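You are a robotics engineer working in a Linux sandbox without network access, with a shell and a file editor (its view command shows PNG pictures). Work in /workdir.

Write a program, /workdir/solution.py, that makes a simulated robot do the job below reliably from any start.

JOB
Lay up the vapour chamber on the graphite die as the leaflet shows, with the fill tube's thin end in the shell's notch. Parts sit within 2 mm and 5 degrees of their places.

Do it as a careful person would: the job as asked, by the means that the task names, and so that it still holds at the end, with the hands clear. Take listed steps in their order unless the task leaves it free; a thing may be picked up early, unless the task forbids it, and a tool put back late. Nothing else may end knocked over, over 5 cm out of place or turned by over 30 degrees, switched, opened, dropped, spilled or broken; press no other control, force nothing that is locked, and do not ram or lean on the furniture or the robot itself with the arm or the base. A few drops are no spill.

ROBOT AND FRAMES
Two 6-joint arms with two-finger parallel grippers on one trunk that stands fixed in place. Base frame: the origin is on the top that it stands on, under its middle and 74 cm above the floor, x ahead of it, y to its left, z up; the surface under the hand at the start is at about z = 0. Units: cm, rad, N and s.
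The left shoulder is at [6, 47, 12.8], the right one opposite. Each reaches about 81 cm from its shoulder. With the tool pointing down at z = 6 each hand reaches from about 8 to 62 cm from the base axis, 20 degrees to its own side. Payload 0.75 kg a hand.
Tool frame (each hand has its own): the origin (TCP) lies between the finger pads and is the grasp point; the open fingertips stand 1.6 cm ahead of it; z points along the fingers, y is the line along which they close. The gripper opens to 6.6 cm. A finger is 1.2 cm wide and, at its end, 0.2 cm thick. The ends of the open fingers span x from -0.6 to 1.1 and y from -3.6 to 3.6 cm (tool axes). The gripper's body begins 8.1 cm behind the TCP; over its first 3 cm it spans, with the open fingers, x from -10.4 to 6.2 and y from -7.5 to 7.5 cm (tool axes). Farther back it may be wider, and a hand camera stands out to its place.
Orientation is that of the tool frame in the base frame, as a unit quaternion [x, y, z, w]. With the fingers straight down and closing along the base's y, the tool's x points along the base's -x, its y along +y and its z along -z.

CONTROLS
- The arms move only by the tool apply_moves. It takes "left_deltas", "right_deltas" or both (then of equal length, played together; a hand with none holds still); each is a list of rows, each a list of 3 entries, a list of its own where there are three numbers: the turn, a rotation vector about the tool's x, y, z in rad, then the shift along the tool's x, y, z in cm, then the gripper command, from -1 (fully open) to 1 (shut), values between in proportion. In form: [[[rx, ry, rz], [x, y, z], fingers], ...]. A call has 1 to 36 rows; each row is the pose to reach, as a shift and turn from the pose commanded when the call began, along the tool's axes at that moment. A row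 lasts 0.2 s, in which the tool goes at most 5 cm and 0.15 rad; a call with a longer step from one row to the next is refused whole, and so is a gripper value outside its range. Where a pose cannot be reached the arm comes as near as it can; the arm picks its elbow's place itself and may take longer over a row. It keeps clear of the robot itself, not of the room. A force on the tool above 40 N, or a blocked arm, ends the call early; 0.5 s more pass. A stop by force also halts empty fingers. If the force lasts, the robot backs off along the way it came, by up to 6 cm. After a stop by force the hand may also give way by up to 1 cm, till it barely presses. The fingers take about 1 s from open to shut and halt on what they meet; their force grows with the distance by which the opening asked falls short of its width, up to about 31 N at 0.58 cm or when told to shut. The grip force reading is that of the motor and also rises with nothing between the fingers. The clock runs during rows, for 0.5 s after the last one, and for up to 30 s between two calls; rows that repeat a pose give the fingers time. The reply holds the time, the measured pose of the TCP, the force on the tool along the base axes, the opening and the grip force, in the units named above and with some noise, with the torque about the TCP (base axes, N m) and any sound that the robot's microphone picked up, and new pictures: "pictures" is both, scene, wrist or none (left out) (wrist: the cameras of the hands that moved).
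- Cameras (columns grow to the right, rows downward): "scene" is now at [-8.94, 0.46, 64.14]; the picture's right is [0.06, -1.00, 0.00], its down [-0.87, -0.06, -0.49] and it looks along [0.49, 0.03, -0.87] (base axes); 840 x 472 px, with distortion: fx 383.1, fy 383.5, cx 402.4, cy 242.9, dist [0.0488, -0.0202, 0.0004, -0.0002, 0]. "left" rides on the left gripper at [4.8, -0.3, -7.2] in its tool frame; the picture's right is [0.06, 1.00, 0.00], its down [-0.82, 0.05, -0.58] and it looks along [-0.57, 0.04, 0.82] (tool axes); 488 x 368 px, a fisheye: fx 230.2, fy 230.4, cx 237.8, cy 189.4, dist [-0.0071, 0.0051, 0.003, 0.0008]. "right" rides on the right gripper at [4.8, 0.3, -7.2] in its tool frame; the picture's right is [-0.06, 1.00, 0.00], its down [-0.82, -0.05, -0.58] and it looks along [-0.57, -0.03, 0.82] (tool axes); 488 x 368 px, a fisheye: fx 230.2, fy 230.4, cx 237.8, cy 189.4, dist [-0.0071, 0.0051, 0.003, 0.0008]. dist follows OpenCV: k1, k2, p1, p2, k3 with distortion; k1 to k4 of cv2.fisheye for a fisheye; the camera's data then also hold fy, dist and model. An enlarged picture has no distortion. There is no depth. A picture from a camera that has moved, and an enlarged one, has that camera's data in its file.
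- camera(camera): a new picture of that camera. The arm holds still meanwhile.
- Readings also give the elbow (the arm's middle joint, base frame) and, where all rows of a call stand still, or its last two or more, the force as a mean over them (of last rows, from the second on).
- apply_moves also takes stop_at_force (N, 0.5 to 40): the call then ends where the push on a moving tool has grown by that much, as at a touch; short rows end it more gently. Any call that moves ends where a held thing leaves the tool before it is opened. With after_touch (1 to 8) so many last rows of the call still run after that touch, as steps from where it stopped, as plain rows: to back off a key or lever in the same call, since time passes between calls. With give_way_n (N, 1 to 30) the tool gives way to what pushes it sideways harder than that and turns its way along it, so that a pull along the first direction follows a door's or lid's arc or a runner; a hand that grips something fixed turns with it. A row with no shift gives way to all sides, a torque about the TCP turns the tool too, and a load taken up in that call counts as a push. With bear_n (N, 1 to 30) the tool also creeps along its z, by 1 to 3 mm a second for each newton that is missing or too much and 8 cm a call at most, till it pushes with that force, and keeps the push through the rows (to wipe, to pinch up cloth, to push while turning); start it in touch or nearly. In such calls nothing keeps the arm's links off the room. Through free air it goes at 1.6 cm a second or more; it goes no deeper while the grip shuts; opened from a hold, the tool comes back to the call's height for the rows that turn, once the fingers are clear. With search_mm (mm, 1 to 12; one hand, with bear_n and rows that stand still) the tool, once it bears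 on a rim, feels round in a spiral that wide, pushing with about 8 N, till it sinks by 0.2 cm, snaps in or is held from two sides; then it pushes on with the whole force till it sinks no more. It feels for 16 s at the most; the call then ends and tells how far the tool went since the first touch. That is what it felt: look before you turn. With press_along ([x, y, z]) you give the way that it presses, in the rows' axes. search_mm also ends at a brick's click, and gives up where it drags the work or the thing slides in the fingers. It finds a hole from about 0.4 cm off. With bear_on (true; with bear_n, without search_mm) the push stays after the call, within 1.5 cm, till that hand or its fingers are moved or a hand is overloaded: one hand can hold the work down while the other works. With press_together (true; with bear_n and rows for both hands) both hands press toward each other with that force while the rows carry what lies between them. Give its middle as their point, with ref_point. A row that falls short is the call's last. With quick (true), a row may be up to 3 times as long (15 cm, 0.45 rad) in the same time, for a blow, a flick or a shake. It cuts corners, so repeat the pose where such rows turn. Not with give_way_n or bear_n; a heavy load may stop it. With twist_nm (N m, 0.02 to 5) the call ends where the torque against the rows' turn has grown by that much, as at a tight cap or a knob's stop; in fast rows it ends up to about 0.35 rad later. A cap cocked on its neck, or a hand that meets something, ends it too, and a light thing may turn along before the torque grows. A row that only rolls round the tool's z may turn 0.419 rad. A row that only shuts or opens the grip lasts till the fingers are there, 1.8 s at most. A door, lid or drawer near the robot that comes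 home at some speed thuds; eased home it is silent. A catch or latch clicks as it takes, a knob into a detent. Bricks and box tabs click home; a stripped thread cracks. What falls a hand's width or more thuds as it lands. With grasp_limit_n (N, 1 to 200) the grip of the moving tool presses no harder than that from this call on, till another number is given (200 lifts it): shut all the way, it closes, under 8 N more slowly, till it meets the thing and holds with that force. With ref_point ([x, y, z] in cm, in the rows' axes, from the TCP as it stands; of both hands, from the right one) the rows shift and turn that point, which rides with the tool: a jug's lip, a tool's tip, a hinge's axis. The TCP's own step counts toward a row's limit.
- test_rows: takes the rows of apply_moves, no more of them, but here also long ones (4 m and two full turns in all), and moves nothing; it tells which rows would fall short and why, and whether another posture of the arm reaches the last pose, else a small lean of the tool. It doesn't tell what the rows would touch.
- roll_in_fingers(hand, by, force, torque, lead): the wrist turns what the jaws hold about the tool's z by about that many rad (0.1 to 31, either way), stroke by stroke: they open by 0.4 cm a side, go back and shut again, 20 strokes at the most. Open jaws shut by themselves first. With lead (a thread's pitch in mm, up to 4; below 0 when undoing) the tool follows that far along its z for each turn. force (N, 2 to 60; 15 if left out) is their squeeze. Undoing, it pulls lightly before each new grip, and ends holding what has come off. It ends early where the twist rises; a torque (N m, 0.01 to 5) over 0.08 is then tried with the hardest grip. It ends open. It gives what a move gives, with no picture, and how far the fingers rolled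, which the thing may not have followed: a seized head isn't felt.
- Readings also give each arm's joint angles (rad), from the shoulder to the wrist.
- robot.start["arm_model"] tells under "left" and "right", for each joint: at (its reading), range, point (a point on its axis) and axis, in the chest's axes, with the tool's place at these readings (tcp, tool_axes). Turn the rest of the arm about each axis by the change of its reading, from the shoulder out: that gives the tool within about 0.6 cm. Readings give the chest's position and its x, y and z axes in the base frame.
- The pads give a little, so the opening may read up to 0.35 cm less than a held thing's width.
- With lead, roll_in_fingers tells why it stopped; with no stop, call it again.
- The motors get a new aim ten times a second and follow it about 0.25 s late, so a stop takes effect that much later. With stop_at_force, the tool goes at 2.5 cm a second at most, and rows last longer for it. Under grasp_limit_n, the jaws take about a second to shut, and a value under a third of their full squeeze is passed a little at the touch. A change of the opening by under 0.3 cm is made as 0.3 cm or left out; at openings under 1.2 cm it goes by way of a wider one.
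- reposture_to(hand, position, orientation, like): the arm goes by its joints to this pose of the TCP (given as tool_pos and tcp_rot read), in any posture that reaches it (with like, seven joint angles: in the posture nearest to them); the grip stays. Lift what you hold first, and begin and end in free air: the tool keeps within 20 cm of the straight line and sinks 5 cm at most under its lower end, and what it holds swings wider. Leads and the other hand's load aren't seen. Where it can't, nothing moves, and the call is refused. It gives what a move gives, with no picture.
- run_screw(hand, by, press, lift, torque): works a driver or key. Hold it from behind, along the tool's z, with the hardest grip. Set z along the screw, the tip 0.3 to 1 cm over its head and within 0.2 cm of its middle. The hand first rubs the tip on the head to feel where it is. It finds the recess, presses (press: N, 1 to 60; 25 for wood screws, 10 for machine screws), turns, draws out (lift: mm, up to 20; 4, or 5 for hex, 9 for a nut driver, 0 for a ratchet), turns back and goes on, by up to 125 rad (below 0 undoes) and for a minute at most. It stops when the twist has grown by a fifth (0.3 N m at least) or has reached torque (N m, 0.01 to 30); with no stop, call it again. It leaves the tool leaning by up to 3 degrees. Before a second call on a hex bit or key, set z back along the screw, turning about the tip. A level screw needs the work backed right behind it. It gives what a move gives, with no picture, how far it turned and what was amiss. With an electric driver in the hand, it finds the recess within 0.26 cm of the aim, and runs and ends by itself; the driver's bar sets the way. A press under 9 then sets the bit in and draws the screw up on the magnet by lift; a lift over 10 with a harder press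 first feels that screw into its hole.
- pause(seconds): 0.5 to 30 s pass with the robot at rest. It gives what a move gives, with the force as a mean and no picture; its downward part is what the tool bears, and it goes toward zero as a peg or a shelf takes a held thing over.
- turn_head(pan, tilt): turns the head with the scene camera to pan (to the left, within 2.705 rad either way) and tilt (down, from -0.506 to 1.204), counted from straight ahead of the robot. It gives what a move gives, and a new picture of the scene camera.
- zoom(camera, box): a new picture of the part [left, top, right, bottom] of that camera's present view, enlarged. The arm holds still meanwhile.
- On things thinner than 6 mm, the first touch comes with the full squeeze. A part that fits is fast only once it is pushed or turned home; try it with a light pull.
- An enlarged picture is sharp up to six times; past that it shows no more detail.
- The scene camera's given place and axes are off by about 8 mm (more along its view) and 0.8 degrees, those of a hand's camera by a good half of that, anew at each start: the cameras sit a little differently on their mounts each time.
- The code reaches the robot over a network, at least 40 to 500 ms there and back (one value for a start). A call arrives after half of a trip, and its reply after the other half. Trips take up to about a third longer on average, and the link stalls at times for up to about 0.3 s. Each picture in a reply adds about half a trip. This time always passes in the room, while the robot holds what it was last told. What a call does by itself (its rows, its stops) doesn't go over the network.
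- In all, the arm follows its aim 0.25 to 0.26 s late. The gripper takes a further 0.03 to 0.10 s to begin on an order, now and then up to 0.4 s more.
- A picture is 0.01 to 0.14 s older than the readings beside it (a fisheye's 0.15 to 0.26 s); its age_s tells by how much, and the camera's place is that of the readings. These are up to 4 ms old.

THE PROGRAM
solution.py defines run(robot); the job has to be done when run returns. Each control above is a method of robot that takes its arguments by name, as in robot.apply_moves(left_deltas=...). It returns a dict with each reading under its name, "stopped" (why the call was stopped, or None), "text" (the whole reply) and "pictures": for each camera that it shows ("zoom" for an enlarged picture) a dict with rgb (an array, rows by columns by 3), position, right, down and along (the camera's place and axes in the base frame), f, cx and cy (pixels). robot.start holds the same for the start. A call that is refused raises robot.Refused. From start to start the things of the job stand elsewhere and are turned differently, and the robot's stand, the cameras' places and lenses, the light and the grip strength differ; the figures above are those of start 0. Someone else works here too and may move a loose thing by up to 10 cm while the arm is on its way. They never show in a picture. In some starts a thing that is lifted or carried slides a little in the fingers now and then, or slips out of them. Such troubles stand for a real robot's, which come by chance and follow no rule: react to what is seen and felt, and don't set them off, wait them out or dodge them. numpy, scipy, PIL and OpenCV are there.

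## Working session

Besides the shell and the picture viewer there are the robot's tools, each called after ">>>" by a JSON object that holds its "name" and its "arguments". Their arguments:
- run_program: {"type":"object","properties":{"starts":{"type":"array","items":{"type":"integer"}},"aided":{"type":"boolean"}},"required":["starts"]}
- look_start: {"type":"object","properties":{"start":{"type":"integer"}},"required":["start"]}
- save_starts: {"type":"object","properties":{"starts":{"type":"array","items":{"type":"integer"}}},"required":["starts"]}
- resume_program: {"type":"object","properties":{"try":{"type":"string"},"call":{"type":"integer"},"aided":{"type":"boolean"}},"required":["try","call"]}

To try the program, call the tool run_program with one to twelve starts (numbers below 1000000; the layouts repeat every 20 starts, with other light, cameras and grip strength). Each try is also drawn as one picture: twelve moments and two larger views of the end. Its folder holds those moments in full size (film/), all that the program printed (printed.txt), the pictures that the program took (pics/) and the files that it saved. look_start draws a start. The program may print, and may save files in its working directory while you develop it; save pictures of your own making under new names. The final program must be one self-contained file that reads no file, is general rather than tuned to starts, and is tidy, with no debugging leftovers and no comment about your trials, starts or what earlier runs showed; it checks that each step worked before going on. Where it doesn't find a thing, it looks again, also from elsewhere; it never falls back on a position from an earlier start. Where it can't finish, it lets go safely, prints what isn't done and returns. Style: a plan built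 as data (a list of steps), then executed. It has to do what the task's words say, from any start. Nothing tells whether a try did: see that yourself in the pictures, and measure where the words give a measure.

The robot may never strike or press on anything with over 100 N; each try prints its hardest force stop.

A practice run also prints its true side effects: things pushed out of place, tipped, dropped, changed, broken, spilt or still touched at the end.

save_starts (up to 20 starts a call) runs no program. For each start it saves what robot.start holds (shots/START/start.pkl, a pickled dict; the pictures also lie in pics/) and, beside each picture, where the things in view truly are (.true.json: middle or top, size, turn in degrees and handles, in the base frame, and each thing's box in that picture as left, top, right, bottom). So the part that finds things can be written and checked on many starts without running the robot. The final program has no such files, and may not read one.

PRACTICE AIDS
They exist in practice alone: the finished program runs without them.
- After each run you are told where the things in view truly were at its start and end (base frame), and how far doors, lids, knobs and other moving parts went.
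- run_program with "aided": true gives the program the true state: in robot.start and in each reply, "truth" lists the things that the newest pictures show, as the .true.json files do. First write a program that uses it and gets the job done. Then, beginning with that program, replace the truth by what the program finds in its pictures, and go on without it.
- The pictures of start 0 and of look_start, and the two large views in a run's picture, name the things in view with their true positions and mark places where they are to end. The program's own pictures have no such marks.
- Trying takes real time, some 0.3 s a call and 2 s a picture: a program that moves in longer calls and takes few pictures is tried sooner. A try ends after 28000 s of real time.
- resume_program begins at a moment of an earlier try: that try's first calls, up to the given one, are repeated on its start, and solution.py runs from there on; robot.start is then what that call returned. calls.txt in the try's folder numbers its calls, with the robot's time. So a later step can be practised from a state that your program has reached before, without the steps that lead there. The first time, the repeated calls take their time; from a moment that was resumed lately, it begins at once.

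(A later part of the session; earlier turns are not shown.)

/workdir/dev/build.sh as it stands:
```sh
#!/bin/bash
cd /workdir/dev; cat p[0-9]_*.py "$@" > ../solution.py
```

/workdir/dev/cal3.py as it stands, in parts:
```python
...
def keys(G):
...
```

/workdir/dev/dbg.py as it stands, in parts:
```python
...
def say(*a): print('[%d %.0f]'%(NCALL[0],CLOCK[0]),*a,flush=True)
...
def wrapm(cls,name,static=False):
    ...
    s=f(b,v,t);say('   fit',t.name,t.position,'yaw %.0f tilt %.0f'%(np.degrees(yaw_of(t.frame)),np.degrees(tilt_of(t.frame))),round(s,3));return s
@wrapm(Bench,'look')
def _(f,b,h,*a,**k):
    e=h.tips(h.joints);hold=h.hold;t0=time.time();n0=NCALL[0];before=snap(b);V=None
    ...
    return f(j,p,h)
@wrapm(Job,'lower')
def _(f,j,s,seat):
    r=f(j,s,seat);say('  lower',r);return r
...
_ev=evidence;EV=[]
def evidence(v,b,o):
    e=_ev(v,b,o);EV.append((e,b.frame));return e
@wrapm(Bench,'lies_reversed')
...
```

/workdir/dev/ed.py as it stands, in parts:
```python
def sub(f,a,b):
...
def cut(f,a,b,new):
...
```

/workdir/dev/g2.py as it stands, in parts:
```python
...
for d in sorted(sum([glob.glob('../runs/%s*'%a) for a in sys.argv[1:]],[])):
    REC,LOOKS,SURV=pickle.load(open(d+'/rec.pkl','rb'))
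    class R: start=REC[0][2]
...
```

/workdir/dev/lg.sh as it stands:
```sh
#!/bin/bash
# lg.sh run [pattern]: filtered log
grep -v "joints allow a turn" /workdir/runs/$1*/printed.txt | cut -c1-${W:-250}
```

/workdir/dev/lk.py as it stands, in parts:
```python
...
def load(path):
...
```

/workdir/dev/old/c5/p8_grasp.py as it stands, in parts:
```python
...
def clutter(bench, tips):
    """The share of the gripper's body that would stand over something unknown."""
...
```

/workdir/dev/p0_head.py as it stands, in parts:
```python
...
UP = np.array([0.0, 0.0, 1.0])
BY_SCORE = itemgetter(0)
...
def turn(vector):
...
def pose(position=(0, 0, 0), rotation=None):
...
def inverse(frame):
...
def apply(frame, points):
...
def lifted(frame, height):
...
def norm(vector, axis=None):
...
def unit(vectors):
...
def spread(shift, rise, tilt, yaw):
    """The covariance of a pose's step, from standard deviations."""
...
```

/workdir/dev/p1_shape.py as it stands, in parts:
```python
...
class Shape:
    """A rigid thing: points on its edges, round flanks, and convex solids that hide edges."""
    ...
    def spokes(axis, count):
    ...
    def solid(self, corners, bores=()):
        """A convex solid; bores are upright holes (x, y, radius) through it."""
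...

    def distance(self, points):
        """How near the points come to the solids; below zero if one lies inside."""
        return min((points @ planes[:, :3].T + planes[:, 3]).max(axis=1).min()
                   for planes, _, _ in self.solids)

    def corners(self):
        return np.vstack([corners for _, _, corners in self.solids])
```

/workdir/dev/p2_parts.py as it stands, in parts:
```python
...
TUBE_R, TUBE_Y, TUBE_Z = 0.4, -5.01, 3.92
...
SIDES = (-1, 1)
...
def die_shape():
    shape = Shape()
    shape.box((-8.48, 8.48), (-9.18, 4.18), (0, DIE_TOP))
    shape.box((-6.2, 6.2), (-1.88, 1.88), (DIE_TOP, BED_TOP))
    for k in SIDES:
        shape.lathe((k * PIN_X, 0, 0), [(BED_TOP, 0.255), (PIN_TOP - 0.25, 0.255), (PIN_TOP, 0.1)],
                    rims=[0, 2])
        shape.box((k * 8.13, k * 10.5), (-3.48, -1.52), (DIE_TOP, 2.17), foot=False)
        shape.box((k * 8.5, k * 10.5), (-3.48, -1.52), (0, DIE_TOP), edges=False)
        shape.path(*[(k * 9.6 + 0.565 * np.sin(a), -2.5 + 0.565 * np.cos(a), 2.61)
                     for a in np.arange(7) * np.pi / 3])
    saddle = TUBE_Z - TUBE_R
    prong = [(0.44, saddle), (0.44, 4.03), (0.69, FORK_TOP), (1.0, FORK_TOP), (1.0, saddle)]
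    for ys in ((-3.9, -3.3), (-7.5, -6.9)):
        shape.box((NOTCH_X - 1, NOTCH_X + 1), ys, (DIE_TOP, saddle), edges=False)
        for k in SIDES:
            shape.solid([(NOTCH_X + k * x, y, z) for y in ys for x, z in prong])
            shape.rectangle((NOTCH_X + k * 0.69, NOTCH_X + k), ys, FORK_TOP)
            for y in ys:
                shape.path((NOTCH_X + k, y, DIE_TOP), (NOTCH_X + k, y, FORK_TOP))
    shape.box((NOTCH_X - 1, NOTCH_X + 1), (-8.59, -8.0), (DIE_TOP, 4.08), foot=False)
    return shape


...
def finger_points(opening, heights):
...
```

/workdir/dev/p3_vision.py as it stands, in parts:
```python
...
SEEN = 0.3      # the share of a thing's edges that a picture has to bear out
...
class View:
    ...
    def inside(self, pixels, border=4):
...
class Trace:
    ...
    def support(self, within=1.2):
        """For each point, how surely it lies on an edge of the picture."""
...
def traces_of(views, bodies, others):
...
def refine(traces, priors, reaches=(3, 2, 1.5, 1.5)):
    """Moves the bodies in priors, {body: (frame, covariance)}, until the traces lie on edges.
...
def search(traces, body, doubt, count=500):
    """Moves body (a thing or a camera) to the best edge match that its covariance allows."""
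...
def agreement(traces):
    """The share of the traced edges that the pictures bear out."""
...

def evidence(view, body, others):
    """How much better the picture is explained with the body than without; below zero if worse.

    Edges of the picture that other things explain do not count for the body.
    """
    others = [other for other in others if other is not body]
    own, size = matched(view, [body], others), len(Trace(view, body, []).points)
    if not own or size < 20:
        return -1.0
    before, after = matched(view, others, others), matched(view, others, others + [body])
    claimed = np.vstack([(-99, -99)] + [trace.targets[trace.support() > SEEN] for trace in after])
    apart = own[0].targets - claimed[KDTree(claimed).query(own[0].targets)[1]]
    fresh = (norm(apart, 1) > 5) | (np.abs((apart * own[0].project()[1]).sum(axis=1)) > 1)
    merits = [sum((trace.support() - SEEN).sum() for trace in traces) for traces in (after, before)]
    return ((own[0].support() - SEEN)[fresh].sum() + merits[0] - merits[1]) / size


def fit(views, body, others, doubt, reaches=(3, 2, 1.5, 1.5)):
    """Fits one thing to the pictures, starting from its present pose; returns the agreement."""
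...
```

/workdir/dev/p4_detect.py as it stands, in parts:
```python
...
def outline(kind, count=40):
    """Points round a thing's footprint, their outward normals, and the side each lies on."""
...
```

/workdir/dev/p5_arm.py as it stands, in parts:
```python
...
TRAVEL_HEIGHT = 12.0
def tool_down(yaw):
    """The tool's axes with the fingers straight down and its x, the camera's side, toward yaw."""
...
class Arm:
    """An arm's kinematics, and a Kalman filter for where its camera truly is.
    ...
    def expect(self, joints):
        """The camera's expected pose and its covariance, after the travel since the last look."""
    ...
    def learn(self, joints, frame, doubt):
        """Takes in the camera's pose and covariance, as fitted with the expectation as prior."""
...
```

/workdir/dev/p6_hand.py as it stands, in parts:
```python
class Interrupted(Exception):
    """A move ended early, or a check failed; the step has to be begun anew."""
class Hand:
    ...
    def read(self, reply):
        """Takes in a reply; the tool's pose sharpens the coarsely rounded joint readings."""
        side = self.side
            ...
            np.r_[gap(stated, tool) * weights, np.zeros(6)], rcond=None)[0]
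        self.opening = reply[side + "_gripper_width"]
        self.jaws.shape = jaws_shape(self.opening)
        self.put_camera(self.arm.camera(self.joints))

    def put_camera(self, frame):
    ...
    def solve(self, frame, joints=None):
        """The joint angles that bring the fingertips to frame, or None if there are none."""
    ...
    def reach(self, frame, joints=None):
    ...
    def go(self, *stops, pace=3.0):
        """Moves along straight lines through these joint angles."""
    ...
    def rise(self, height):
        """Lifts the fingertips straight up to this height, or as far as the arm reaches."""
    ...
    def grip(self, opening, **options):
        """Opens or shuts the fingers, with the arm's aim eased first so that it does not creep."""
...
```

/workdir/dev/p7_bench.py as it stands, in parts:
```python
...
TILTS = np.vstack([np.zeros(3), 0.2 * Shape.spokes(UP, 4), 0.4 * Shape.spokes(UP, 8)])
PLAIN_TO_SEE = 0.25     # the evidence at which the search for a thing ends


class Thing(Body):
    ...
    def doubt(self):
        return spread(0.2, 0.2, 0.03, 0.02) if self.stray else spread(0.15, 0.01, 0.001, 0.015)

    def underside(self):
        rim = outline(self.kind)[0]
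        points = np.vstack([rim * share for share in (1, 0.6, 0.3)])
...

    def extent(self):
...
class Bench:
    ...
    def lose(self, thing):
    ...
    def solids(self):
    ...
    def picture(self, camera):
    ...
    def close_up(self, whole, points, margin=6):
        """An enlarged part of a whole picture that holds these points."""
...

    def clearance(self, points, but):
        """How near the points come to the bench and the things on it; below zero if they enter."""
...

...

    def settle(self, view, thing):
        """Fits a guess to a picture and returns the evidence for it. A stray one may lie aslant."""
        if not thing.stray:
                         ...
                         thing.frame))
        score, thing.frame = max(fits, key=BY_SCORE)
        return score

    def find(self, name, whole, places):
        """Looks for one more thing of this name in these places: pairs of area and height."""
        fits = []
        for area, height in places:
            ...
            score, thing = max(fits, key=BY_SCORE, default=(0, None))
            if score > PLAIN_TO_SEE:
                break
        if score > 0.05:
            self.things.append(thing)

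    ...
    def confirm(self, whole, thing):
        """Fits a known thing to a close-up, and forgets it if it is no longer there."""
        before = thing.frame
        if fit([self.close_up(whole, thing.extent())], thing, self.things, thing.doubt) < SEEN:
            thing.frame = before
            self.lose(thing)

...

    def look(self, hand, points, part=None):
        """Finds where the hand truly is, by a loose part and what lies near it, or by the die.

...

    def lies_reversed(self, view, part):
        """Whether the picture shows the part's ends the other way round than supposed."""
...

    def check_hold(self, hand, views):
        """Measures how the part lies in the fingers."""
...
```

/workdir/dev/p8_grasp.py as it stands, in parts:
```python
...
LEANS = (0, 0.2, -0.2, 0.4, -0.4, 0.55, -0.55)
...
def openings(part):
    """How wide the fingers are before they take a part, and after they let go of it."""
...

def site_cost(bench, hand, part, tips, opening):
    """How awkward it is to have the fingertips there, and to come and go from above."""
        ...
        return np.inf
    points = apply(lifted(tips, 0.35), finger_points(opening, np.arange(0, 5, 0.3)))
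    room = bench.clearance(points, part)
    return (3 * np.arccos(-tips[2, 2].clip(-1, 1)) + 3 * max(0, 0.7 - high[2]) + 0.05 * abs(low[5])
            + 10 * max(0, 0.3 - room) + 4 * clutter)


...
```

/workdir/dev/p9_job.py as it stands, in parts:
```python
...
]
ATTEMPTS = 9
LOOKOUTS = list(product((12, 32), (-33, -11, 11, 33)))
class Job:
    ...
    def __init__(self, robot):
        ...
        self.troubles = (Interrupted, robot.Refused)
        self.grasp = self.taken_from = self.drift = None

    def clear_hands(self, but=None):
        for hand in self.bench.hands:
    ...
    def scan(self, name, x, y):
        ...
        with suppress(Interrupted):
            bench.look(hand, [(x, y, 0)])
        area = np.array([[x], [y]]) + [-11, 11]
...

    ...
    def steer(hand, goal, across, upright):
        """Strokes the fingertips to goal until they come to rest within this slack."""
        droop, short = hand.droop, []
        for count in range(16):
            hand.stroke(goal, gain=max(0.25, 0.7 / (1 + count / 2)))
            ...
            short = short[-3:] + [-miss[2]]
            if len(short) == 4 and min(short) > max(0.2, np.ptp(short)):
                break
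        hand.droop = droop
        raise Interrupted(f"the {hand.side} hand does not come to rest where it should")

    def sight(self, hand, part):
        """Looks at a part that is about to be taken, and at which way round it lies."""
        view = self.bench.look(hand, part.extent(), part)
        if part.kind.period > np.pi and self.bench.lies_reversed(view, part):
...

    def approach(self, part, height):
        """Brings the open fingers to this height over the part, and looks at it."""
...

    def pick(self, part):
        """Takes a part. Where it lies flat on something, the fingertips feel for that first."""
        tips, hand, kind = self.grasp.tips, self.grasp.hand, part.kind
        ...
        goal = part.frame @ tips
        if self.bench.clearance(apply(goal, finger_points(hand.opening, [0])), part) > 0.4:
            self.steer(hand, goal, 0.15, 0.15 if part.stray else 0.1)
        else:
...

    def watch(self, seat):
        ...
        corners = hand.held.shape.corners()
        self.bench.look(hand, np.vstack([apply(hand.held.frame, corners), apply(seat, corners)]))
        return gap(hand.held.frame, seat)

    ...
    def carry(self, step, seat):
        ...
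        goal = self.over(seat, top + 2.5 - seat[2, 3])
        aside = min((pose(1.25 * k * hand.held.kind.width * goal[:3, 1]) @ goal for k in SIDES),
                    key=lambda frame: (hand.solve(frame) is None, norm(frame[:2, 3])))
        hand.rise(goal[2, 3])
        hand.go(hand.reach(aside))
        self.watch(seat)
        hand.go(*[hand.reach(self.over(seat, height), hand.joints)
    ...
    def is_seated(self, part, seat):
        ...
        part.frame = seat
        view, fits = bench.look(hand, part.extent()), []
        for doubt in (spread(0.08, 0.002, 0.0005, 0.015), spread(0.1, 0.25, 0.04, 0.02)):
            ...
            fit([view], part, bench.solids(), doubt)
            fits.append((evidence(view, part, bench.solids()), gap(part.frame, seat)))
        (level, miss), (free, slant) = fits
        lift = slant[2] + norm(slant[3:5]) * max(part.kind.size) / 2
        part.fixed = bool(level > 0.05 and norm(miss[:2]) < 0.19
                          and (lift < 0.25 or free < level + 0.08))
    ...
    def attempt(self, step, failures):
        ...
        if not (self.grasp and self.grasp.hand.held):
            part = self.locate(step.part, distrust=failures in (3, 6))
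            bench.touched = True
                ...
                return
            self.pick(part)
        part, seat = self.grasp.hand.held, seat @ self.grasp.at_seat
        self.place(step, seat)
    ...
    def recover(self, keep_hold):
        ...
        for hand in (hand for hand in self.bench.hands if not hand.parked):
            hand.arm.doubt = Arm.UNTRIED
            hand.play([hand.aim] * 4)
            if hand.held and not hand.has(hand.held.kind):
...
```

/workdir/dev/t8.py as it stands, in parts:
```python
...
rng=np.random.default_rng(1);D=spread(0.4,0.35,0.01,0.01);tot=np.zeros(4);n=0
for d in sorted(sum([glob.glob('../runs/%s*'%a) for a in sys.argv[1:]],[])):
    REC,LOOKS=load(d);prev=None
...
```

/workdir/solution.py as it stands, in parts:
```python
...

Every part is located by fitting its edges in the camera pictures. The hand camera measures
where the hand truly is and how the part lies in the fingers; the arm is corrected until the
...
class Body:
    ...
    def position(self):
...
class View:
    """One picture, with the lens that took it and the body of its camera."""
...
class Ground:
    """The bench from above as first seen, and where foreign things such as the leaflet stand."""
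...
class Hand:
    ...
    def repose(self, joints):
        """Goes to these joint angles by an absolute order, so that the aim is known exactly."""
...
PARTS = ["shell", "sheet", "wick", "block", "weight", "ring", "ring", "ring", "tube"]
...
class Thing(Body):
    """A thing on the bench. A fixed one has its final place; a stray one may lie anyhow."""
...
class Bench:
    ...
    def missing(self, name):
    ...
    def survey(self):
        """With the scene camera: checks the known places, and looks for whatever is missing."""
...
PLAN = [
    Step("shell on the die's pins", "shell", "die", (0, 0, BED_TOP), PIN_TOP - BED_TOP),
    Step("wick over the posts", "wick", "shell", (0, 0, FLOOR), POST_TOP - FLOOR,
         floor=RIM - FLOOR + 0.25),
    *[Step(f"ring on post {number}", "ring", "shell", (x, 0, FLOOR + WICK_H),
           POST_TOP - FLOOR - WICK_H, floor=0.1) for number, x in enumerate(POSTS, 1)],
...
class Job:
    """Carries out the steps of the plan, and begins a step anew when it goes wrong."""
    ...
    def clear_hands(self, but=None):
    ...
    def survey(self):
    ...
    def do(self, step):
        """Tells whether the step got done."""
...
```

```bash
cd /workdir/dev; mkdir -p old/c6; cp p?_*.py old/c6/; export OMP_NUM_THREADS=1 OPENBLAS_NUM_THREADS=1; python - <<'E'
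from ed import *
cut('p1_shape.py','    def distance(self, points):','    def corners(self):','''    def distances(self, points):
        """How near each point comes to the solids; below zero if it lies inside."""
        return np.min([(points @ planes[:, :3].T + planes[:, 3]).max(axis=1)
                       for planes, _, _ in self.solids], axis=0)

''')
sub('p2_parts.py','''        shape.path(*[(k * 9.6 + 0.565 * np.sin(a), -2.5 + 0.565 * np.cos(a), 2.61)
                     for a in np.arange(7) * np.pi / 3])
''','''        bolt = 0.565 * Shape.spokes(UP, 6) + (k * 9.6, -2.5, 2.61)
        shape.path(*bolt, bolt[0])
        shape.solid([*bolt, *(bolt - 0.44 * UP)])
''')
sub('p3_vision.py','def evidence(view, body, others):','def evidence(view, body, others, credit=0.0):')
sub('p3_vision.py','''    Edges of the picture that other things explain do not count for the body.
''','''    Edges of the picture that other things explain do not count for the body, and hiding their
    absent edges earns it no more than credit.
''')
sub('p3_vision.py','''    return ((own[0].support() - SEEN)[fresh].sum() + merits[0] - merits[1]) / size
''','''    return (own[0].support() - SEEN)[fresh].sum() / size + min(credit, (merits[0] - merits[1]) / size)
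''')
sub('p6_hand.py','''        self.opening = reply[side + "_gripper_width"]
''','''        self.opening, self.push = reply[side + "_gripper_width"], reply[side + "_wrist_force"][2]
''')
f='p7_bench.py'
sub(f,'return spread(0.2, 0.2, 0.03, 0.02) if self.stray','return spread(0.2, 0.14, 0.03, 0.02) if self.stray')
sub(f,'''    def underside(self):
''','''    def distances(self, points):
        return self.shape.distances(apply(inverse(self.frame), points))

    def underside(self):
''')
cut(f,'    def clearance(self, points, but):','    def settle(','''    def clearances(self, points, but):
        """How near each point comes to the bench and the things on it; below zero if it enters."""
        others = [thing.distances(points) for thing in self.things if thing is not but]
        return np.min([points[:, 2]] + others, axis=0)

    def headroom(self, thing):
        return self.clearances(thing.underside(), thing).min()

    def surface(self, thing, ray, depth):
        """Moves a thing back along the line of sight till it lies no deeper than this in others."""
        while self.headroom(thing) < -depth:
            thing.frame = pose(-0.15 * ray) @ thing.frame

''')
sub(f,'''        score, thing.frame = max(fits, key=BY_SCORE)
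        return score
''','''        score, thing.frame = max(fits, key=BY_SCORE)
        # A picture tells little of a small part's distance, but it has to rest on something.
        for _ in range(8 if thing.kind.width < 2 else 0):
            thing.frame = pose(ray * self.headroom(thing).clip(-0.15, 0.15)) @ thing.frame
        return score
''')
sub(f,'''PLAIN_TO_SEE = 0.25     # the evidence at which the search for a thing ends
''','''LIKELY, CERTAIN = 0.08, 0.25        # evidence for a thing
''')
sub(f,'score > PLAIN_TO_SEE','score > CERTAIN')
sub(f,'if score > 0.05:','if score > LIKELY:')
sub(f,'''        before = thing.frame
        if fit([self.close_up(whole, thing.extent())], thing, self.things, thing.doubt) < SEEN:
''','''        before, view = thing.frame, self.close_up(whole, thing.extent())
        if (fit([view], thing, self.things, thing.doubt) < SEEN
                or thing.stray and evidence(view, thing, self.things) < LIKELY):
''')
cut(f,'    def look(self, hand, points, part=None):','    def lies_reversed(','''    def glance(self, hand, points):
        """A picture from the hand, a close-up of the points, and its camera's expected pose."""
        whole, prior = self.picture(hand.camera), hand.arm.expect(hand.joints)
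        hand.put_camera(prior[0])
        return whole, self.close_up(whole, points), prior

    def traces(self, hand, views, marks):
        hand.put_camera(hand.camera.frame)
        return traces_of(views, marks, self.solids())

    def look_at_die(self, hand, points):
        """Finds where the hand truly is by the die and what is on it; returns a close-up."""
        whole, close, prior = self.glance(hand, points)
        camera, both, fits = hand.camera, [whole, close], []
        traces = partial(self.traces, hand, marks=[thing for thing in self.things if thing.fixed])
        if hand.held:
            self.check_hold(hand, [close])
        for views in ([whole], both):
            camera.frame = prior[0]
            search(traces(views), camera, 2 * prior[1])
            refine(traces(views), {camera: prior})
            search(traces(both), camera, spread(0.05, 0.05, 0.003, 0.003))
            final = traces(both)
            doubt = refine(final, {camera: prior})
            fits.append((agreement(final), camera.frame, doubt))
        score, frame, doubt = max(fits, key=BY_SCORE)
        hand.put_camera(frame if score > 0.8 * SEEN else prior[0])
        if score <= 0.8 * SEEN:
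            raise Interrupted("the die is not where it was")
        hand.arm.learn(hand.joints, frame, doubt)
        return close

    def look_at_part(self, hand, part):
        """Finds where the hand and a loose part truly are, helped by what lies near it."""
        whole, close, prior = self.glance(hand, part.extent())
        camera, likely = hand.camera, True
        marks = [thing for thing in self.things if thing.distances([part.position]) < 12]
        priors = {camera: prior, **{mark: (mark.frame, mark.doubt) for mark in marks if not mark.fixed}}
        search(self.traces(hand, [whole], marks), camera, 2 * prior[1])
        refine(self.traces(hand, [whole], marks), priors)
        if part.stray and norm(part.position - hand.jaws.position) > 6:
            hand.put_camera(camera.frame)
            likely = self.settle(close, part) > LIKELY / 2
            priors[part] = (part.frame, part.doubt)
        else:
            search(self.traces(hand, [close], [part]), part, part.doubt + spread(0, 0.12, 0.008, 0))
        final = self.traces(hand, [whole, close], marks)
        doubt = refine(final, priors)[:6, :6]
        seen = likely and agreement([trace for trace in final if trace.body is part]) > SEEN
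        for mark in priors.keys() - ({camera, part} if seen else set()):
            mark.frame = priors[mark][0]
        hand.put_camera(camera.frame)
        if not seen:
            raise Interrupted(f"the {part.name} is not where it was")
        hand.arm.learn(hand.joints, camera.frame, doubt)
        return close

''')
f='p8_grasp.py'
sub(f,'''def site_cost(''','''def room(bench, part, tips, opening):
    """How near the fingers come to other things, a little above what the part lies on."""
    points = apply(lifted(tips, 0.3), finger_points(opening, np.arange(0, 5, 0.3)))
    return bench.clearances(points, part).min()


def site_cost(''')
sub(f,'''    points = apply(lifted(tips, 0.35), finger_points(opening, np.arange(0, 5, 0.3)))
    room = bench.clearance(points, part)
''','')
sub(f,'10 * max(0, 0.3 - room)','10 * max(0, 0.3 - room(bench, part, tips, opening))')
s=open(f).read()+'''

def choose_drag(bench, hand, part):
    """Where shut fingertips can press on a hemmed-in part, and the shift that frees it best."""
    kind, (rim, normals, _) = part.kind, outline(part.kind)
    top = TUBE_R if part.name == "tube" else kind.top
    face = apply(part.frame, np.c_[rim - 0.15 * normals, [top + 0.15] * len(rim)])
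    around = apply(part.frame, np.c_[rim + normals, [top + 0.8] * len(rim)])

    def crowding(shift):
        path = np.vstack([face + shift * share for share in (0.25, 0.5, 0.75, 1)])
        return (20 * bench.clearances(path, part).clip(None, 0).mean() ** 2 ** 0 * -1
                - bench.clearances(around + shift, part).clip(None, 1).mean()
                + bench.ground.clutter(around + shift))

    shift = min(3 * Shape.spokes(UP, 16), key=crowding)
    spots = apply(part.frame, 0.3 * Shape.spokes(UP, 4) * (*kind.size, 0) + top * UP)
    choices = [(site_cost(bench, hand, part, tips, 0) - 0.1 * unit(spot - part.position) @ shift
                - 10 * min(0, room(bench, part, pose(shift) @ tips, 0)), tips)
               for spot, yaw, lean in product(spots, np.arange(8) * np.pi / 4, LEANS[::2])
               for tips in [pose(spot, tool_down(yaw) @ turn([0, lean, 0]))]]
    cost, tips = min(choices, key=BY_SCORE)
    if cost > 8:
        raise Interrupted(f"the {part.name} lies where the fingers cannot get at it")
    return inverse(part.frame) @ tips, shift
'''
s=s.replace("20 * bench.clearances(path, part).clip(None, 0).mean() ** 2 ** 0 * -1","-30 * bench.clearances(path, part).clip(None, 0).mean()").replace("LEANS[::2]","(0, 0.3, -0.3, 0.55, -0.55)")
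open(f,'w').write(s)
f='p9_job.py'
sub(f,'bench.look(hand, [(x, y, 0)])','bench.look_at_die(hand, [(x, y, 0)])')
sub(f,'self.bench.look(hand, part.extent(), part)','self.bench.look_at_part(hand, part)')
sub(f,'''        self.bench.look(hand, np.vstack([apply(hand.held.frame, corners), apply(seat, corners)]))
''','''        self.bench.look_at_die(hand, np.vstack([hand.held.extent(), apply(seat, corners)]))
''')
sub(f,'bench.look(hand, part.extent()), []','bench.look_at_die(hand, part.extent()), []')
sub(f,'evidence(view, part, bench.solids()), gap','evidence(view, part, bench.solids(), credit=1), gap')
sub(f,'level > 0.05','level > LIKELY')
sub(f,'''        droop, short = hand.droop, []
''','''        short = []
''')
sub(f,'''            if len(short) == 4 and min(short) > max(0.2, np.ptp(short)):
                break
        hand.droop = droop
''','''            stuck = len(short) == 4 and min(short) > max(0.2, np.ptp(short))
            if stuck or (short[-1] > 0.3 and hand.push > 20):
                break
''')
sub(f,'''        if self.bench.clearance(apply(goal, finger_points(hand.opening, [0])), part) > 0.4:
''','''        if self.bench.clearances(apply(goal, finger_points(hand.opening, [0])), part).min() > 0.4:
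''')
sub(f,'''    def pick(self, part):
''','''    def drag(self, part):
        """Draws a hemmed-in part into the open, under the shut fingertips."""
        hand = self.grasp.hand
        self.grasp.tips, shift = choose_drag(self.bench, hand, part)
        self.approach(part, TRAVEL_HEIGHT)
        self.approach(part, part.extent()[:, 2].max() + 3)
        hand.grip(0, grasp_limit_n=part.kind.squeeze)
        goal = part.frame @ self.grasp.tips
        self.steer(hand, lifted(goal, 0.7), 0.15, 0.2)
        hand.go(*[hand.reach(pose(offset) @ goal, hand.joints)
                  for offset in (-0.4 * UP, shift - 0.4 * UP, shift + 1.5 * UP)], pace=0.4)
        part.frame = pose(shift) @ part.frame
        self.bench.lose(part)
        raise Interrupted(f"the {part.name} had to be drawn into the open first")

    def pick(self, part):
''')
sub(f,'''            self.pick(part)
''','''            hemmed_in = room(bench, part, part.frame @ self.grasp.tips, openings(part)[0]) < 0
            if part.stray and self.fumbles >= (0 if hemmed_in else 2):
                self.fumbles = -1
                self.drag(part)
            self.fumbles += 1
            self.pick(part)
            self.fumbles = 0
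''')
sub(f,'''        self.grasp = self.taken_from = self.drift = None
''','''        self.grasp = self.taken_from = self.drift = None
        self.fumbles = 0
''')
sub(f,'            hand.arm.doubt = Arm.UNTRIED\n','            hand.arm.doubt, hand.droop = Arm.UNTRIED, np.zeros(6)\n')
sub(f,'ATTEMPTS = 9','ATTEMPTS = 12')
sub(f,'distrust=failures in (3, 6)','distrust=failures % 4 == 3')
sub(f,'''        aside = min((pose(1.25 * k * hand.held.kind.width * goal[:3, 1]) @ goal for k in SIDES),
                    key=lambda frame: (hand.solve(frame) is None, norm(frame[:2, 3])))
        hand.rise(goal[2, 3])
        hand.go(hand.reach(aside))
''','''        side = min((1.25 * k * hand.held.kind.width * goal[:3, 1] for k in SIDES),
                   key=lambda side: norm(goal[:3, 3] + side))
        back = 0.2 * max(hand.held.kind.size) * np.cross(goal[:3, 1], -UP)
        asides = [pose(offset * (1, 1, 0)) @ goal for offset in (side + back, side, -side)]
        hand.rise(goal[2, 3])
        hand.go(hand.reach(min(asides, key=lambda frame: hand.solve(frame) is None)))
''')
f='dbg.py'
sub(f,"@wrapm(Bench,'look')\ndef _(f,b,h,*a,**k):","def _look(f,b,h,*a,**k):")
sub(f,"SEAT=[]\n","SEAT=[]\nwrapm(Bench,'look_at_die')(_look);wrapm(Bench,'look_at_part')(_look)\n")
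sub(f,'''def evidence(v,b,o):
    e=_ev(v,b,o)''','''def evidence(v,b,o,**k):
    e=_ev(v,b,o,**k)''')
sub(f,"@wrapm(Job,'lower')\n","""@wrapm(Job,'drag')
def _(f,j,p):
    say('DRAG',p.name,p.position);return f(j,p)
_cd=choose_drag
def choose_drag(b,h,p):
    t,s=_cd(b,h,p);w=p.frame@t;say('DRAG plan',w[:3,3],'z',w[:3,2],'y',w[:3,1],'shift',s,'room',room(b,p,w,0));return t,s
@wrapm(Job,'pick')
def _(f,j,p):
    say('   room %.2f'%room(j.bench,p,p.frame@j.grasp.tips,openings(p)[0]));return f(j,p)
@wrapm(Job,'lower')
""")
sub('ev.sh','SCAN|','SCAN|DRAG|')
E
grep -n "clearance(\|\.distance(" p?_*.py; ./build.sh dbg.py; python -c "
import sys; sys.path.insert(0,'..'); from solution import *
R=tool_down(0.3);print(R[:,0],np.cross(R[:,1],-UP))
print(0.565*Shape.spokes(UP,6))"; python t2.py 9 10; python t2.py 4 5
```

```text
[0.96 0.3  0.  ] [ 0.96  0.3  -0.  ]
[[ 0.    0.56  0.  ]
 [-0.49  0.28  0.  ]
 [-0.49 -0.28  0.  ]
 [-0.   -0.56  0.  ]
 [ 0.49 -0.28 -0.  ]
 [ 0.49  0.28  0.  ]]
9 [] sh l 0.0|wi l 0.1|ri l 0.0|ri l 0.0|ri l 1.3 11/11|tu l 0.1|sh l 0.1|bl r 3.8 31/31|we r 3.4 31/31 8s
4 [] sh l 1.3 11/11|wi l 1.3 11/11|ri l 0.4|ri r 1.2 11/11|ri r 0.4|tu r 0.1|sh l 1.4 11/11|bl r 1.3 11/11|we r 1.2 11/11 7s
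```

```bash
cd /workdir/dev; export OMP_NUM_THREADS=1 OPENBLAS_NUM_THREADS=1; cat > mkres.py <<'E'
"""mkres.py run:surveyEndCall:stepIndex[:nsteps] ... -> res.py (practice only)"""
import sys,pickle,base64,zlib,glob
S={}
for a in sys.argv[1:]:
    r,c,k,*n=a.split(':');d=glob.glob('../runs/'+r+'*')[0]
    REC,LOOKS,SURV=pickle.load(open(d+'/rec.pkl','rb'))
    s=[x for x in SURV if x['end']==int(c)][0];call=s['call']
    while REC[call][0] in('zoom','camera'): call-=1
    i=[i for i in range(SURV[0]['call']+1,SURV[0]['end']+1) if REC[i][0]=='camera'][0]
    S[round(REC[call][2]['clock'])]=dict(start=REC[0][2],first=REC[i][2]['pictures']['scene'],things0=SURV[0]['things'],s=s,step=int(k),n=int(n[0]) if n else 1)
    print('resume',d.split('/')[-1],'call',call,'clock',REC[call][2]['clock'],[l for l in open(d+'/calls.txt') if l.split()[0].strip('.:')==str(call)][0][:100])
open('res.py','w').write('''

import base64,zlib
STATES=pickle.loads(zlib.decompress(base64.b64decode(%r)))
def _run(robot):
    now=robot.start;st=STATES[min(STATES,key=lambda c:abs(c-now['clock']))];robot.start=st['start'];REC[0]=('start',{},st['start'])
    job=Job(robot);b=job.bench;b.eye.frame=st['s']['eye'];b.touched=True
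    b.ground=Ground(View(st['first'],b.eye),b.colour,[Thing(n,f) for n,f,x in st['things0']])
    for n,f,x in st['s']['before']:
        t=Thing(n,f);t.fixed=x;b.things.append(t)
    for n in set(PARTS):
        if b.missing(n): b.lost_at[n]=[f[:2,3] for m,f,x in st['s']['things'] if m==n][-1:] or [b.things[0].position[:2]]
    for h in b.hands: h.read(now);h.repose(h.joints);h.parked=True
    job.survey()
    for step in PLAN[st['step']:st['step']+st['n']]:
        if not job.do(step): print('Not done: '+step.title);break
    job.clear_hands()
'''%base64.b64encode(zlib.compress(pickle.dumps(S))).decode())
E
head -3 ../runs/017_start10/calls.txt | cut -c1-150; python mkres.py 017_start10:341:3 017_start8:245:2 017_start4:769:6; ./build.sh dbg.py res.py; ls -la ../solution.py
```

```text
1 3.0 s apply_moves
2 3.8 s reposture_to
3 6.3 s apply_moves
resume 017_start10 call 335 clock 468.6 335 468.6 s reposture_to

resume 017_start8 call 235 clock 370.8 235 370.8 s reposture_to

resume 017_start4 call 763 clock 1104.7 763 1104.7 s reposture_to

-rw-r--r-- 1 agent agent 10171827 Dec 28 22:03 ../solution.py
```

>>> {"name": "resume_program", "arguments": {"try": "017_start10", "call": 335, "aided": true}}

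```text
start 10: the program ran to its end; ended at 606 s after 92 calls; force stops 0; side effects: none; picture: runs/018_start10/film.png
truly, at the start (base frame, cm): milled shell middle [20.2, 28.3, 2.3], turned -94.0 degrees; holed wick middle [28.7, 27.7, 1.9], turned -94.0 degrees; sintered ring middle [20.5, -17.2, 2.0], turned -104.0 degrees; sintered ring middle [19.4, -21.5, 2.0], turned -104.0 degrees; sintered ring middle [18.4, -25.9, 2.0], turned -104.0 degrees; fill tube middle [14.8, -22.8, 2.2], turned -104.0 degrees; closing sheet middle [37.2, 27.2, 1.9], turned -94.0 degrees; pressure block middle [25.4, -41.5, 1.5], turned 12.0 degrees; ring weight middle [36.1, -25.4, 1.3], turned -41.0 degrees; pegged board middle [16.9, -20.9, 1.1], turned -104.0 degrees; lay-up leaflet middle [52.2, -3.1, 13.3], turned -90.0 degrees; ribbed board middle [28.7, 27.7, 0.9], turned -94.0 degrees; mesh roll middle [58.0, -47.0, 8.0], turned -80.0 degrees
truly, at the end (base frame, cm): milled shell middle [30.0, 0.0, 3.9], turned -90.0 degrees; holed wick middle [30.0, -0.1, 3.7], turned 89.0 degrees; sintered ring middle [30.0, 0.0, 4.0], turned -125.0 degrees; sintered ring middle [30.1, 2.8, 4.0], turned 112.0 degrees; sintered ring middle [18.4, -25.9, 2.0], turned -104.0 degrees; fill tube middle [14.8, -22.8, 2.2], turned -104.0 degrees; closing sheet middle [37.2, 27.2, 1.9], turned -94.0 degrees; pressure block middle [25.4, -41.5, 1.5], turned 12.0 degrees; ring weight middle [36.1, -25.4, 1.3], turned -41.0 degrees; ribbed board middle [28.7, 27.7, 0.9], turned -94.0 degrees; shell carton middle [54.5, 50.0, 5.5], turned -86.0 degrees; mesh roll middle [56.5, -56.5, 8.0], turned -105.0 degrees; mesh roll middle [58.0, -47.0, 8.0], turned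 -80.0 degrees; pegged board middle [16.9, -20.9, 1.1], turned -104.0 degrees
.59   1.16] innov [-0.5 -0.3 -2.8] mm [-0.1 -0.  -0.1] deg  ring:0.65  1.7s
[57 560]    stroke [-0.8 -1.  -0.4] mm [ 0.1 -0.2  0.1] deg
[58 562]    stroke [ 0.8 -0.2 -1.5] mm [-0.3  0.2 -0.3] deg
[62 566]    grip 0.0 -> 1.51 9.8 [ 0.2 -0.2  0.2] mm [-0.1 -0.   0.1] deg
[62 566] PLACE ring on post 2 [30.53 -0.02  3.81]
[63 569]    shift 9.13 [ 0.2  2.1 91.7] mm [0.1 0.1 0.1] deg F [-1.3, 0.1, -5.1]
[66 570] look r [29.52  1.63  9.3 ] innov [-0.8 -2.6 -2. ] mm [ 0.3 -0.3 -0.7] deg  die:0.80 shel:0.34 wick:0.21 ring:0.19 ring:0.54 hold [ 0.23  0.   -0.07] d [0.4 0.  0.1] mm [ 0.1 -0.4  0. ] deg MISS [-12.2  15.7  55.7] mm [ 0.4 -0.8 -0.4] deg 2.6s
[68 575]    stroke [2.6 0.8 2. ] mm [0.1 0.2 0.1] deg
[69 577]    stroke [-0.8 -1.  -1.4] mm [-0.1 -0.1  0. ] deg
[71 577] look r [30.7   0.24  5.4 ] innov [0.5 2.8 0.6] mm [ 0.3 -0.4  0.5] deg  shel:0.06 wick:0.51 ring:0.52 hold [ 0.22  0.   -0.06] d [-0.  -0.   0.1] mm [ 0.1 -0.1  0. ] deg MISS [-0.4  1.8 16.6] mm [ 0.1 -0.7  0.5] deg 2.5s
[72 580]    stroke [-0.8 -0.6  3.2] mm [ 0.3 -0.3 -0.4] deg
[73 581]    stroke [ 1.  -0.1  0.9] mm [ 0.2  0.1 -0. ] deg
[74 583]    stroke [0.1 1.6 0.9] mm [-0.1 -0.1 -0. ] deg
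[75 585]    stroke [-1.  -0.3 -6.4] mm [-0.2  0.3  0.2] deg
[76 587]    stroke [0.1 1.  1.3] mm [ 0.2 -0.   0.2] deg
[77 589]    stroke [-0.1  0.5  0.3] mm [ 0.1 -0.  -0.1] deg
[79 589] look r [30.79  0.13  4.67] innov [ 0.6  0.2 -0. ] mm [-0.3  0.   0.1] deg  shel:0.04 ring:0.52 hold [ 0.22  0.   -0.09] d [-0.   0.  -0.3] mm [ 0.3 -1.   0. ] deg MISS [0.5 0.8 9.6] mm [-0. -1. -0.] deg 2.4s
[80 591]    shift -0.84 [-0.2 -0.  -7. ] mm [ 0.3 -0.1 -0. ] deg F [0.6, 2.2, 3.9]
[82 591] look r [30.76  0.13  3.97] innov [-0.1  0.  -0.1] mm [-0.1  0.2 -0. ] deg  shel:0.17 ring:0.50 hold [ 0.24  0.   -0.08] d [ 0.2 -0.   0.1] mm [-0.   3.6  0. ] deg MISS [0.1 0.6 2.4] mm [-1.2  2.4 -0. ] deg 2.8s
[82 591]   lower True
[82 591] LET GO [30.54  0.04  4.05]
[84 594]    grip 2.6 -> 2.61 0.1 [-0.  -0.1 -0.8] mm [-0.   0.   0.1] deg
[85 596]    shift 3.95 [ 0.1  0.4 36.9] mm [-0.1  0.1  0. ] deg F [0.1, 0.4, -5.1]
[87 598]    grip 6.6 -> 6.61 0.1 [0.2 0.4 0.4] mm [ 0.1 -0.1  0. ] deg
[89 598] look r [30.79  0.18  7.53] innov [ 0.  -0.2 -0.9] mm [0.2 0.1 0.1] deg  shel:0.33 wick:0.20 ring:0.53 ring:0.19  2.2s
[89 598] VERIFY ring True | 0.26 [0.3 0.5 0. ] mm [ 0. -0.  0.] deg | 0.34 [0.1 0.4 0.9] mm [ 0.5 -0.1  0. ] deg
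[90 601]    shift 4.47 [-0.3  0.9 43.7] mm [0.  0.  0.1] deg F [-6.9, -12.6, -5.2]
[92 606] real 176 s
```

```bash
cd /workdir/dev; W=170 ./lg.sh 018 | grep -vE "thing|cand" | head -50
```

```text
[3 470] calib left True cam from tips [ 4.39 -0.52 -8.7 ] [ 2.4 -0.7 -1.2] mm [ 0.4 -0.2 -0. ] deg
[4 470] calib right True cam from tips [ 4.49  0.26 -9.45] [ 2.1 -2.8  5.6] mm [-0.   0.2  0.5] deg
[10 470]    fit ring [ 26.18 -10.03   0.05] yaw -0 tilt 0 0.385
[10 470] PICK ring right cost 5.50 tips [0.   0.   0.02] [ 0.52  0.   -0.85] at [ 26.18 -10.03   0.05] tilt 0 STRAY
[13 486]    fit ring [ 26.17 -10.19   0.08] yaw 45 tilt 6 0.284
[13 486] look r [26.34 -9.93 13.14] innov [0.9 0.3 9. ] mm [ 1.9  1.2 -0.9] deg  die:0.14 ring:0.57  4.0s
[13 486] PICK ring right cost 3.60 tips [ 0.    0.   -0.02] [ 0.39  0.   -0.92] at [ 26.18 -10.2    0.19] tilt 5 STRAY
[16 494]    fit ring [26.28 -9.93  0.13] yaw 45 tilt 3 0.314
[16 494] look r [26.24 -9.91 12.36] innov [1.6 2.3 1.5] mm [ 0.5 -0.5  0.5] deg  die:0.49 ring:0.59  3.8s
[16 494] DRAG ring [26.34 -9.94  0.25]
[16 494] DRAG plan [ 26.01 -10.29   0.66] z [-0. -0. -1.] y [ 0. -1. -0.] shift [-2.12 -2.12  0.  ] room 0.2943880374942265
[16 494] PICK ring right cost 3.60 tips [-0.48  0.    0.4 ] [ 0.01 -0.04 -1.  ] at [26.34 -9.94  0.25] tilt 2 STRAY
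[19 500]    fit ring [26.22 -9.94  0.02] yaw 45 tilt 2 0.246
[19 500] look r [ 26.34 -10.38  11.59] innov [ 3.4 -0.8 -4.2] mm [-0.1 -0.6 -0. ] deg  die:0.59 ring:0.60  4.3s
[22 504] look r [ 25.83 -10.28   3.7 ] innov [-0.8  0.4  2.8] mm [-0.3 -0.  -0.5] deg  die:0.36 ring:0.56  1.7s
[24 508]    grip 0.0 -> 0.0 2.2 [ 0.6 -0.  -0.8] mm [ 0.  -0.1  0. ] deg
[25 509]    stroke [-0.4 -1.4 -1.3] mm [-0.1 -0.1  0.1] deg
[26 511]    stroke [-1.3  1.3  0.1] mm [ 0.3  0.2 -0. ] deg
[27 513]    stroke [ 0.7 -0.8 -1.2] mm [-0.  -0.2  0.2] deg
ring on post 2: the ring had to be drawn into the open first
[28 517] RECOVER {'keep_hold': True}
[29 518] LET GO None
[31 520]    grip 1.1 -> 1.1 0.1 [-0.4  0.4  0.1] mm [ 0.1  0.1 -0.1] deg
[32 522]    shift 5.54 [-0.8  0.1 55.6] mm [-0.1  0.1 -0. ] deg F [0.5, 0.2, -5.8]
[34 524]    grip 6.6 -> 6.61 0.2 [ 0.6 -0.2  0.4] mm [-0.1 -0.2  0. ] deg
[35 525]    shift 4.10 [-0.5  0.1 41.5] mm [-0.1  0.1  0.1] deg F [-0.7, -0.1, -5.6]
[44 533]    fit ring [ 24.38 -11.74   0.03] yaw 0 tilt 2 0.459
[44 533] TRUTH ring [([25.7, -9.9, 0.2], -144.0, 180), ([30.1, 2.9, 4.0], 112.0, 0), ([18.4, -25.9, 2.0], -104.0, 0)]
[44 533] PICK ring right cost 1.51 tips [ 0.    0.   -0.12] [ 0.  0. -1.] at [ 24.38 -11.74   0.03] tilt 2 STRAY
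[47 543]    fit ring [ 24.39 -11.89   0.01] yaw -67 tilt 1 0.424
[47 543] look r [ 24.54 -11.97  11.88] innov [ 2.7 -2.5  0.4] mm [-1.   0.1 -0.9] deg  die:0.38 pegg:0.33 ring:0.72  4.0s
[47 543] PICK ring right cost 0.18 tips [ 0.    0.   -0.12] [ 0.  0. -1.] at [ 24.39 -11.93   0.24] tilt 0 STRAY
[50 551]    fit ring [ 24.45 -11.65   0.  ] yaw -180 tilt 0 0.419
[50 551] look r [ 24.28 -11.86  11.88] innov [-1.   0.4 -0.8] mm [-0.4  0.   1.5] deg  ring:0.71  4.0s
[50 551]    room 0.37
[53 555] look r [ 24.38 -11.61   3.62] innov [-0.9 -0.5  2. ] mm [ 0.2 -0.1 -0.4] deg  ring:0.67  1.6s
[54 557]    stroke [-0.8  0.6 -0.8] mm [-0.  -0.   0.3] deg
[56 557] look r [ 24.32 -11.59   1.16] innov [-0.5 -0.3 -2.8] mm [-0.1 -0.  -0.1] deg  ring:0.65  1.7s
[57 560]    stroke [-0.8 -1.  -0.4] mm [ 0.1 -0.2  0.1] deg
[58 562]    stroke [ 0.8 -0.2 -1.5] mm [-0.3  0.2 -0.3] deg
[62 566]    grip 0.0 -> 1.51 9.8 [ 0.2 -0.2  0.2] mm [-0.1 -0.   0.1] deg
[62 566] PLACE ring on post 2 [30.53 -0.02  3.81]
[63 569]    shift 9.13 [ 0.2  2.1 91.7] mm [0.1 0.1 0.1] deg F [-1.3, 0.1, -5.1]
[66 570] look r [29.52  1.63  9.3 ] innov [-0.8 -2.6 -2. ] mm [ 0.3 -0.3 -0.7] deg  die:0.80 shel:0.34 wick:0.21 ring:0.19 ring:0.54 hold [ 0.23  0.   -0.07] d [0.4 0.  0
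[68 575]    stroke [2.6 0.8 2. ] mm [0.1 0.2 0.1] deg
[69 577]    stroke [-0.8 -1.  -1.4] mm [-0.1 -0.1  0. ] deg
[71 577] look r [30.7   0.24  5.4 ] innov [0.5 2.8 0.6] mm [ 0.3 -0.4  0.5] deg  shel:0.06 wick:0.51 ring:0.52 hold [ 0.22  0.   -0.06] d [-0.  -0.   0.1] mm [ 0.1 -0.1  
[72 580]    stroke [-0.8 -0.6  3.2] mm [ 0.3 -0.3 -0.4] deg
[73 581]    stroke [ 1.  -0.1  0.9] mm [ 0.2  0.1 -0. ] deg
[74 583]    stroke [0.1 1.6 0.9] mm [-0.1 -0.1 -0. ] deg
```

>>> {"name": "resume_program", "arguments": {"try": "017_start8", "call": 235, "aided": true}}

```text
start 8: the program ran to its end; ended at 944 s after 278 calls; force stops 0; side effects: none; picture: runs/019_start8/film.png
truly, at the start (base frame, cm): milled shell middle [19.0, 27.3, 2.3], turned -80.0 degrees; holed wick middle [27.3, 28.7, 1.9], turned -80.0 degrees; sintered ring middle [15.3, -20.5, 2.0], turned -72.0 degrees; sintered ring middle [16.6, -24.8, 2.0], turned -72.0 degrees; sintered ring middle [18.0, -29.1, 2.0], turned -72.0 degrees; fill tube middle [13.3, -28.3, 2.2], turned -72.0 degrees; closing sheet middle [35.7, 30.2, 1.9], turned -80.0 degrees; pressure block middle [26.8, -26.9, 1.5], turned 92.0 degrees; ring weight middle [31.3, -13.2, 1.3], turned 165.0 degrees; lay-up leaflet middle [53.4, -0.9, 13.3], turned -88.0 degrees; ribbed board middle [27.3, 28.7, 0.9], turned -80.0 degrees; pegged board middle [14.2, -25.6, 1.1], turned -72.0 degrees
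truly, at the end (base frame, cm): milled shell middle [30.0, 0.0, 3.9], turned -90.0 degrees; holed wick middle [30.0, -0.1, 3.7], turned 89.0 degrees; sintered ring middle [15.3, -20.5, 2.0], turned -72.0 degrees; sintered ring middle [30.0, 2.7, 4.0], turned 113.0 degrees; sintered ring middle [18.0, -29.1, 2.0], turned -72.0 degrees; fill tube middle [13.3, -28.3, 2.2], turned -72.0 degrees; closing sheet middle [35.7, 30.2, 1.9], turned -80.0 degrees; pressure block middle [26.8, -26.9, 1.5], turned 92.0 degrees; ring weight middle [31.3, -13.2, 1.3], turned 165.0 degrees; ribbed board middle [27.3, 28.7, 0.9], turned -80.0 degrees; shell carton middle [54.5, 50.0, 5.5], turned -86.0 degrees; pegged board middle [14.2, -25.6, 1.1], turned -72.0 degrees; mesh roll middle [56.5, -56.5, 8.0], turned -105.0 degrees; mesh roll middle [58.0, -47.0, 8.0], turned -80.0 degrees
1  0.4  0.2] mm [-0.1 -0.1 -0.2] deg  ring:0.57  2.1s
[244 887]    stroke [-0.7  0.8  0.9] mm [ 0.2 -0.1 -0.1] deg
[248 893]    grip 0.0 -> 1.43 10.1 [-0.4 -0.5  0. ] mm [-0.1  0.1 -0.1] deg
[248 893] PLACE ring on post 1 [31.35  3.27  3.8 ]
[249 895]    shift 7.41 [ 0.6  1.2 73.7] mm [-0.2  0.1 -0. ] deg F [0.1, 0.0, -5.6]
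[253 906] look r [29.39  3.83  9.61] innov [2.1 2.1 0.1] mm [-0.7  0.7  0. ] deg  shel:0.58 wick:0.55 ring:0.49 hold [-0.1  -0.    0.13] d [-1.3 -0.   0.7] mm [0.  0.5 0. ] deg MISS [-19.6   4.9  56.6] mm [-0.1  0.6  0.4] deg 3.2s
[255 911]    stroke [0.6 0.2 1.1] mm [ 0.2 -0.2  0. ] deg
[257 911] look r [31.28  3.17  5.67] innov [-1.3 -1.9 -1.4] mm [0.1 0.  0.3] deg  ring:0.50 hold [-0.1   0.    0.14] d [-0.   0.   0.1] mm [-0.1 -0.3 -0. ] deg MISS [-0.7 -1.7 17.1] mm [-0.  -0.3  0.3] deg 3.1s
[258 915]    stroke [ 0.1 -1.5  0.7] mm [-0.3  0.  -0.1] deg
[259 917]    stroke [ 0.7 -0.4 -0.1] mm [ 0.1 -0.   0.1] deg
[260 919]    stroke [ 0.3  0.6 -0.7] mm [ 0.1 -0.1  0. ] deg
[262 919] look r [31.39  3.49  4.94] innov [0.2 0.9 1.4] mm [ 0.2 -0.4 -0.1] deg  shel:0.36 wick:0.17 ring:0.46 hold [-0.09  0.    0.11] d [ 0.1  0.  -0.2] mm [-0.2  0.1 -0. ] deg MISS [ 0.5  1.5 10. ] mm [ 0.4 -0.6 -0.1] deg 2.8s
[262 919]   lower False
[263 923]    stroke [-0.1  0.5  0.4] mm [-0.   0.1  0. ] deg
[265 923] look r [31.33  3.38  4.89] innov [-0.1 -0.1  0.1] mm [ 0.1 -0.1  0.1] deg  shel:0.17 ring:0.48 hold [-0.1   0.    0.12] d [-0.  -0.   0.1] mm [-0.2 -0.2 -0. ] deg MISS [-0.2  0.4  9.4] mm [-0.2 -0.1  0.1] deg 2.5s
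[266 926]    shift -0.90 [-0.  -0.3 -9.2] mm [-0.   0.  -0.2] deg F [-0.8, -0.5, 3.1]
[268 926] look r [31.36  3.35  3.98] innov [ 0.3 -0.   0.1] mm [0.1 0.  0. ] deg  shel:0.15 wick:0.26 ring:0.34 hold [-0.08  0.01  0.08] d [ 0.2  0.  -0.4] mm [ 0.1 -0.4  0. ] deg MISS [0.2 0.2 0.8] mm [-0.5  0.  -0. ] deg 3.7s
[268 926]   lower True
[268 926] LET GO [31.36  3.29  3.89]
[270 930]    grip 2.5 -> 2.54 0.1 [0.2 0.5 0.5] mm [ 0.1 -0.1 -0. ] deg
[271 932]    shift 3.81 [-0.7 -0.2 34.8] mm [-0.2  0.2  0.2] deg F [-0.5, -0.2, -5.2]
[273 935]    grip 6.6 -> 6.53 0.1 [0.3 0.5 0.9] mm [ 0.1 -0.1 -0. ] deg
[275 935] look r [31.32  3.47  7.64] innov [-0.2  0.4  0.4] mm [-0.3 -0.2  0. ] deg  shel:0.45 wick:0.50 ring:0.13  2.5s
[275 935] VERIFY ring True | 0.16 [-0.5 -0.3  0. ] mm [-0.  0. -0.] deg | 0.21 [-0.5 -0.3  0.7] mm [-0.5  0.1 -0. ] deg
[276 938]    shift 4.36 [ 0.1  0.2 40.2] mm [-0.5  0.4 -0.1] deg F [0.0, -0.6, -6.0]
[278 944] real 665 s
```

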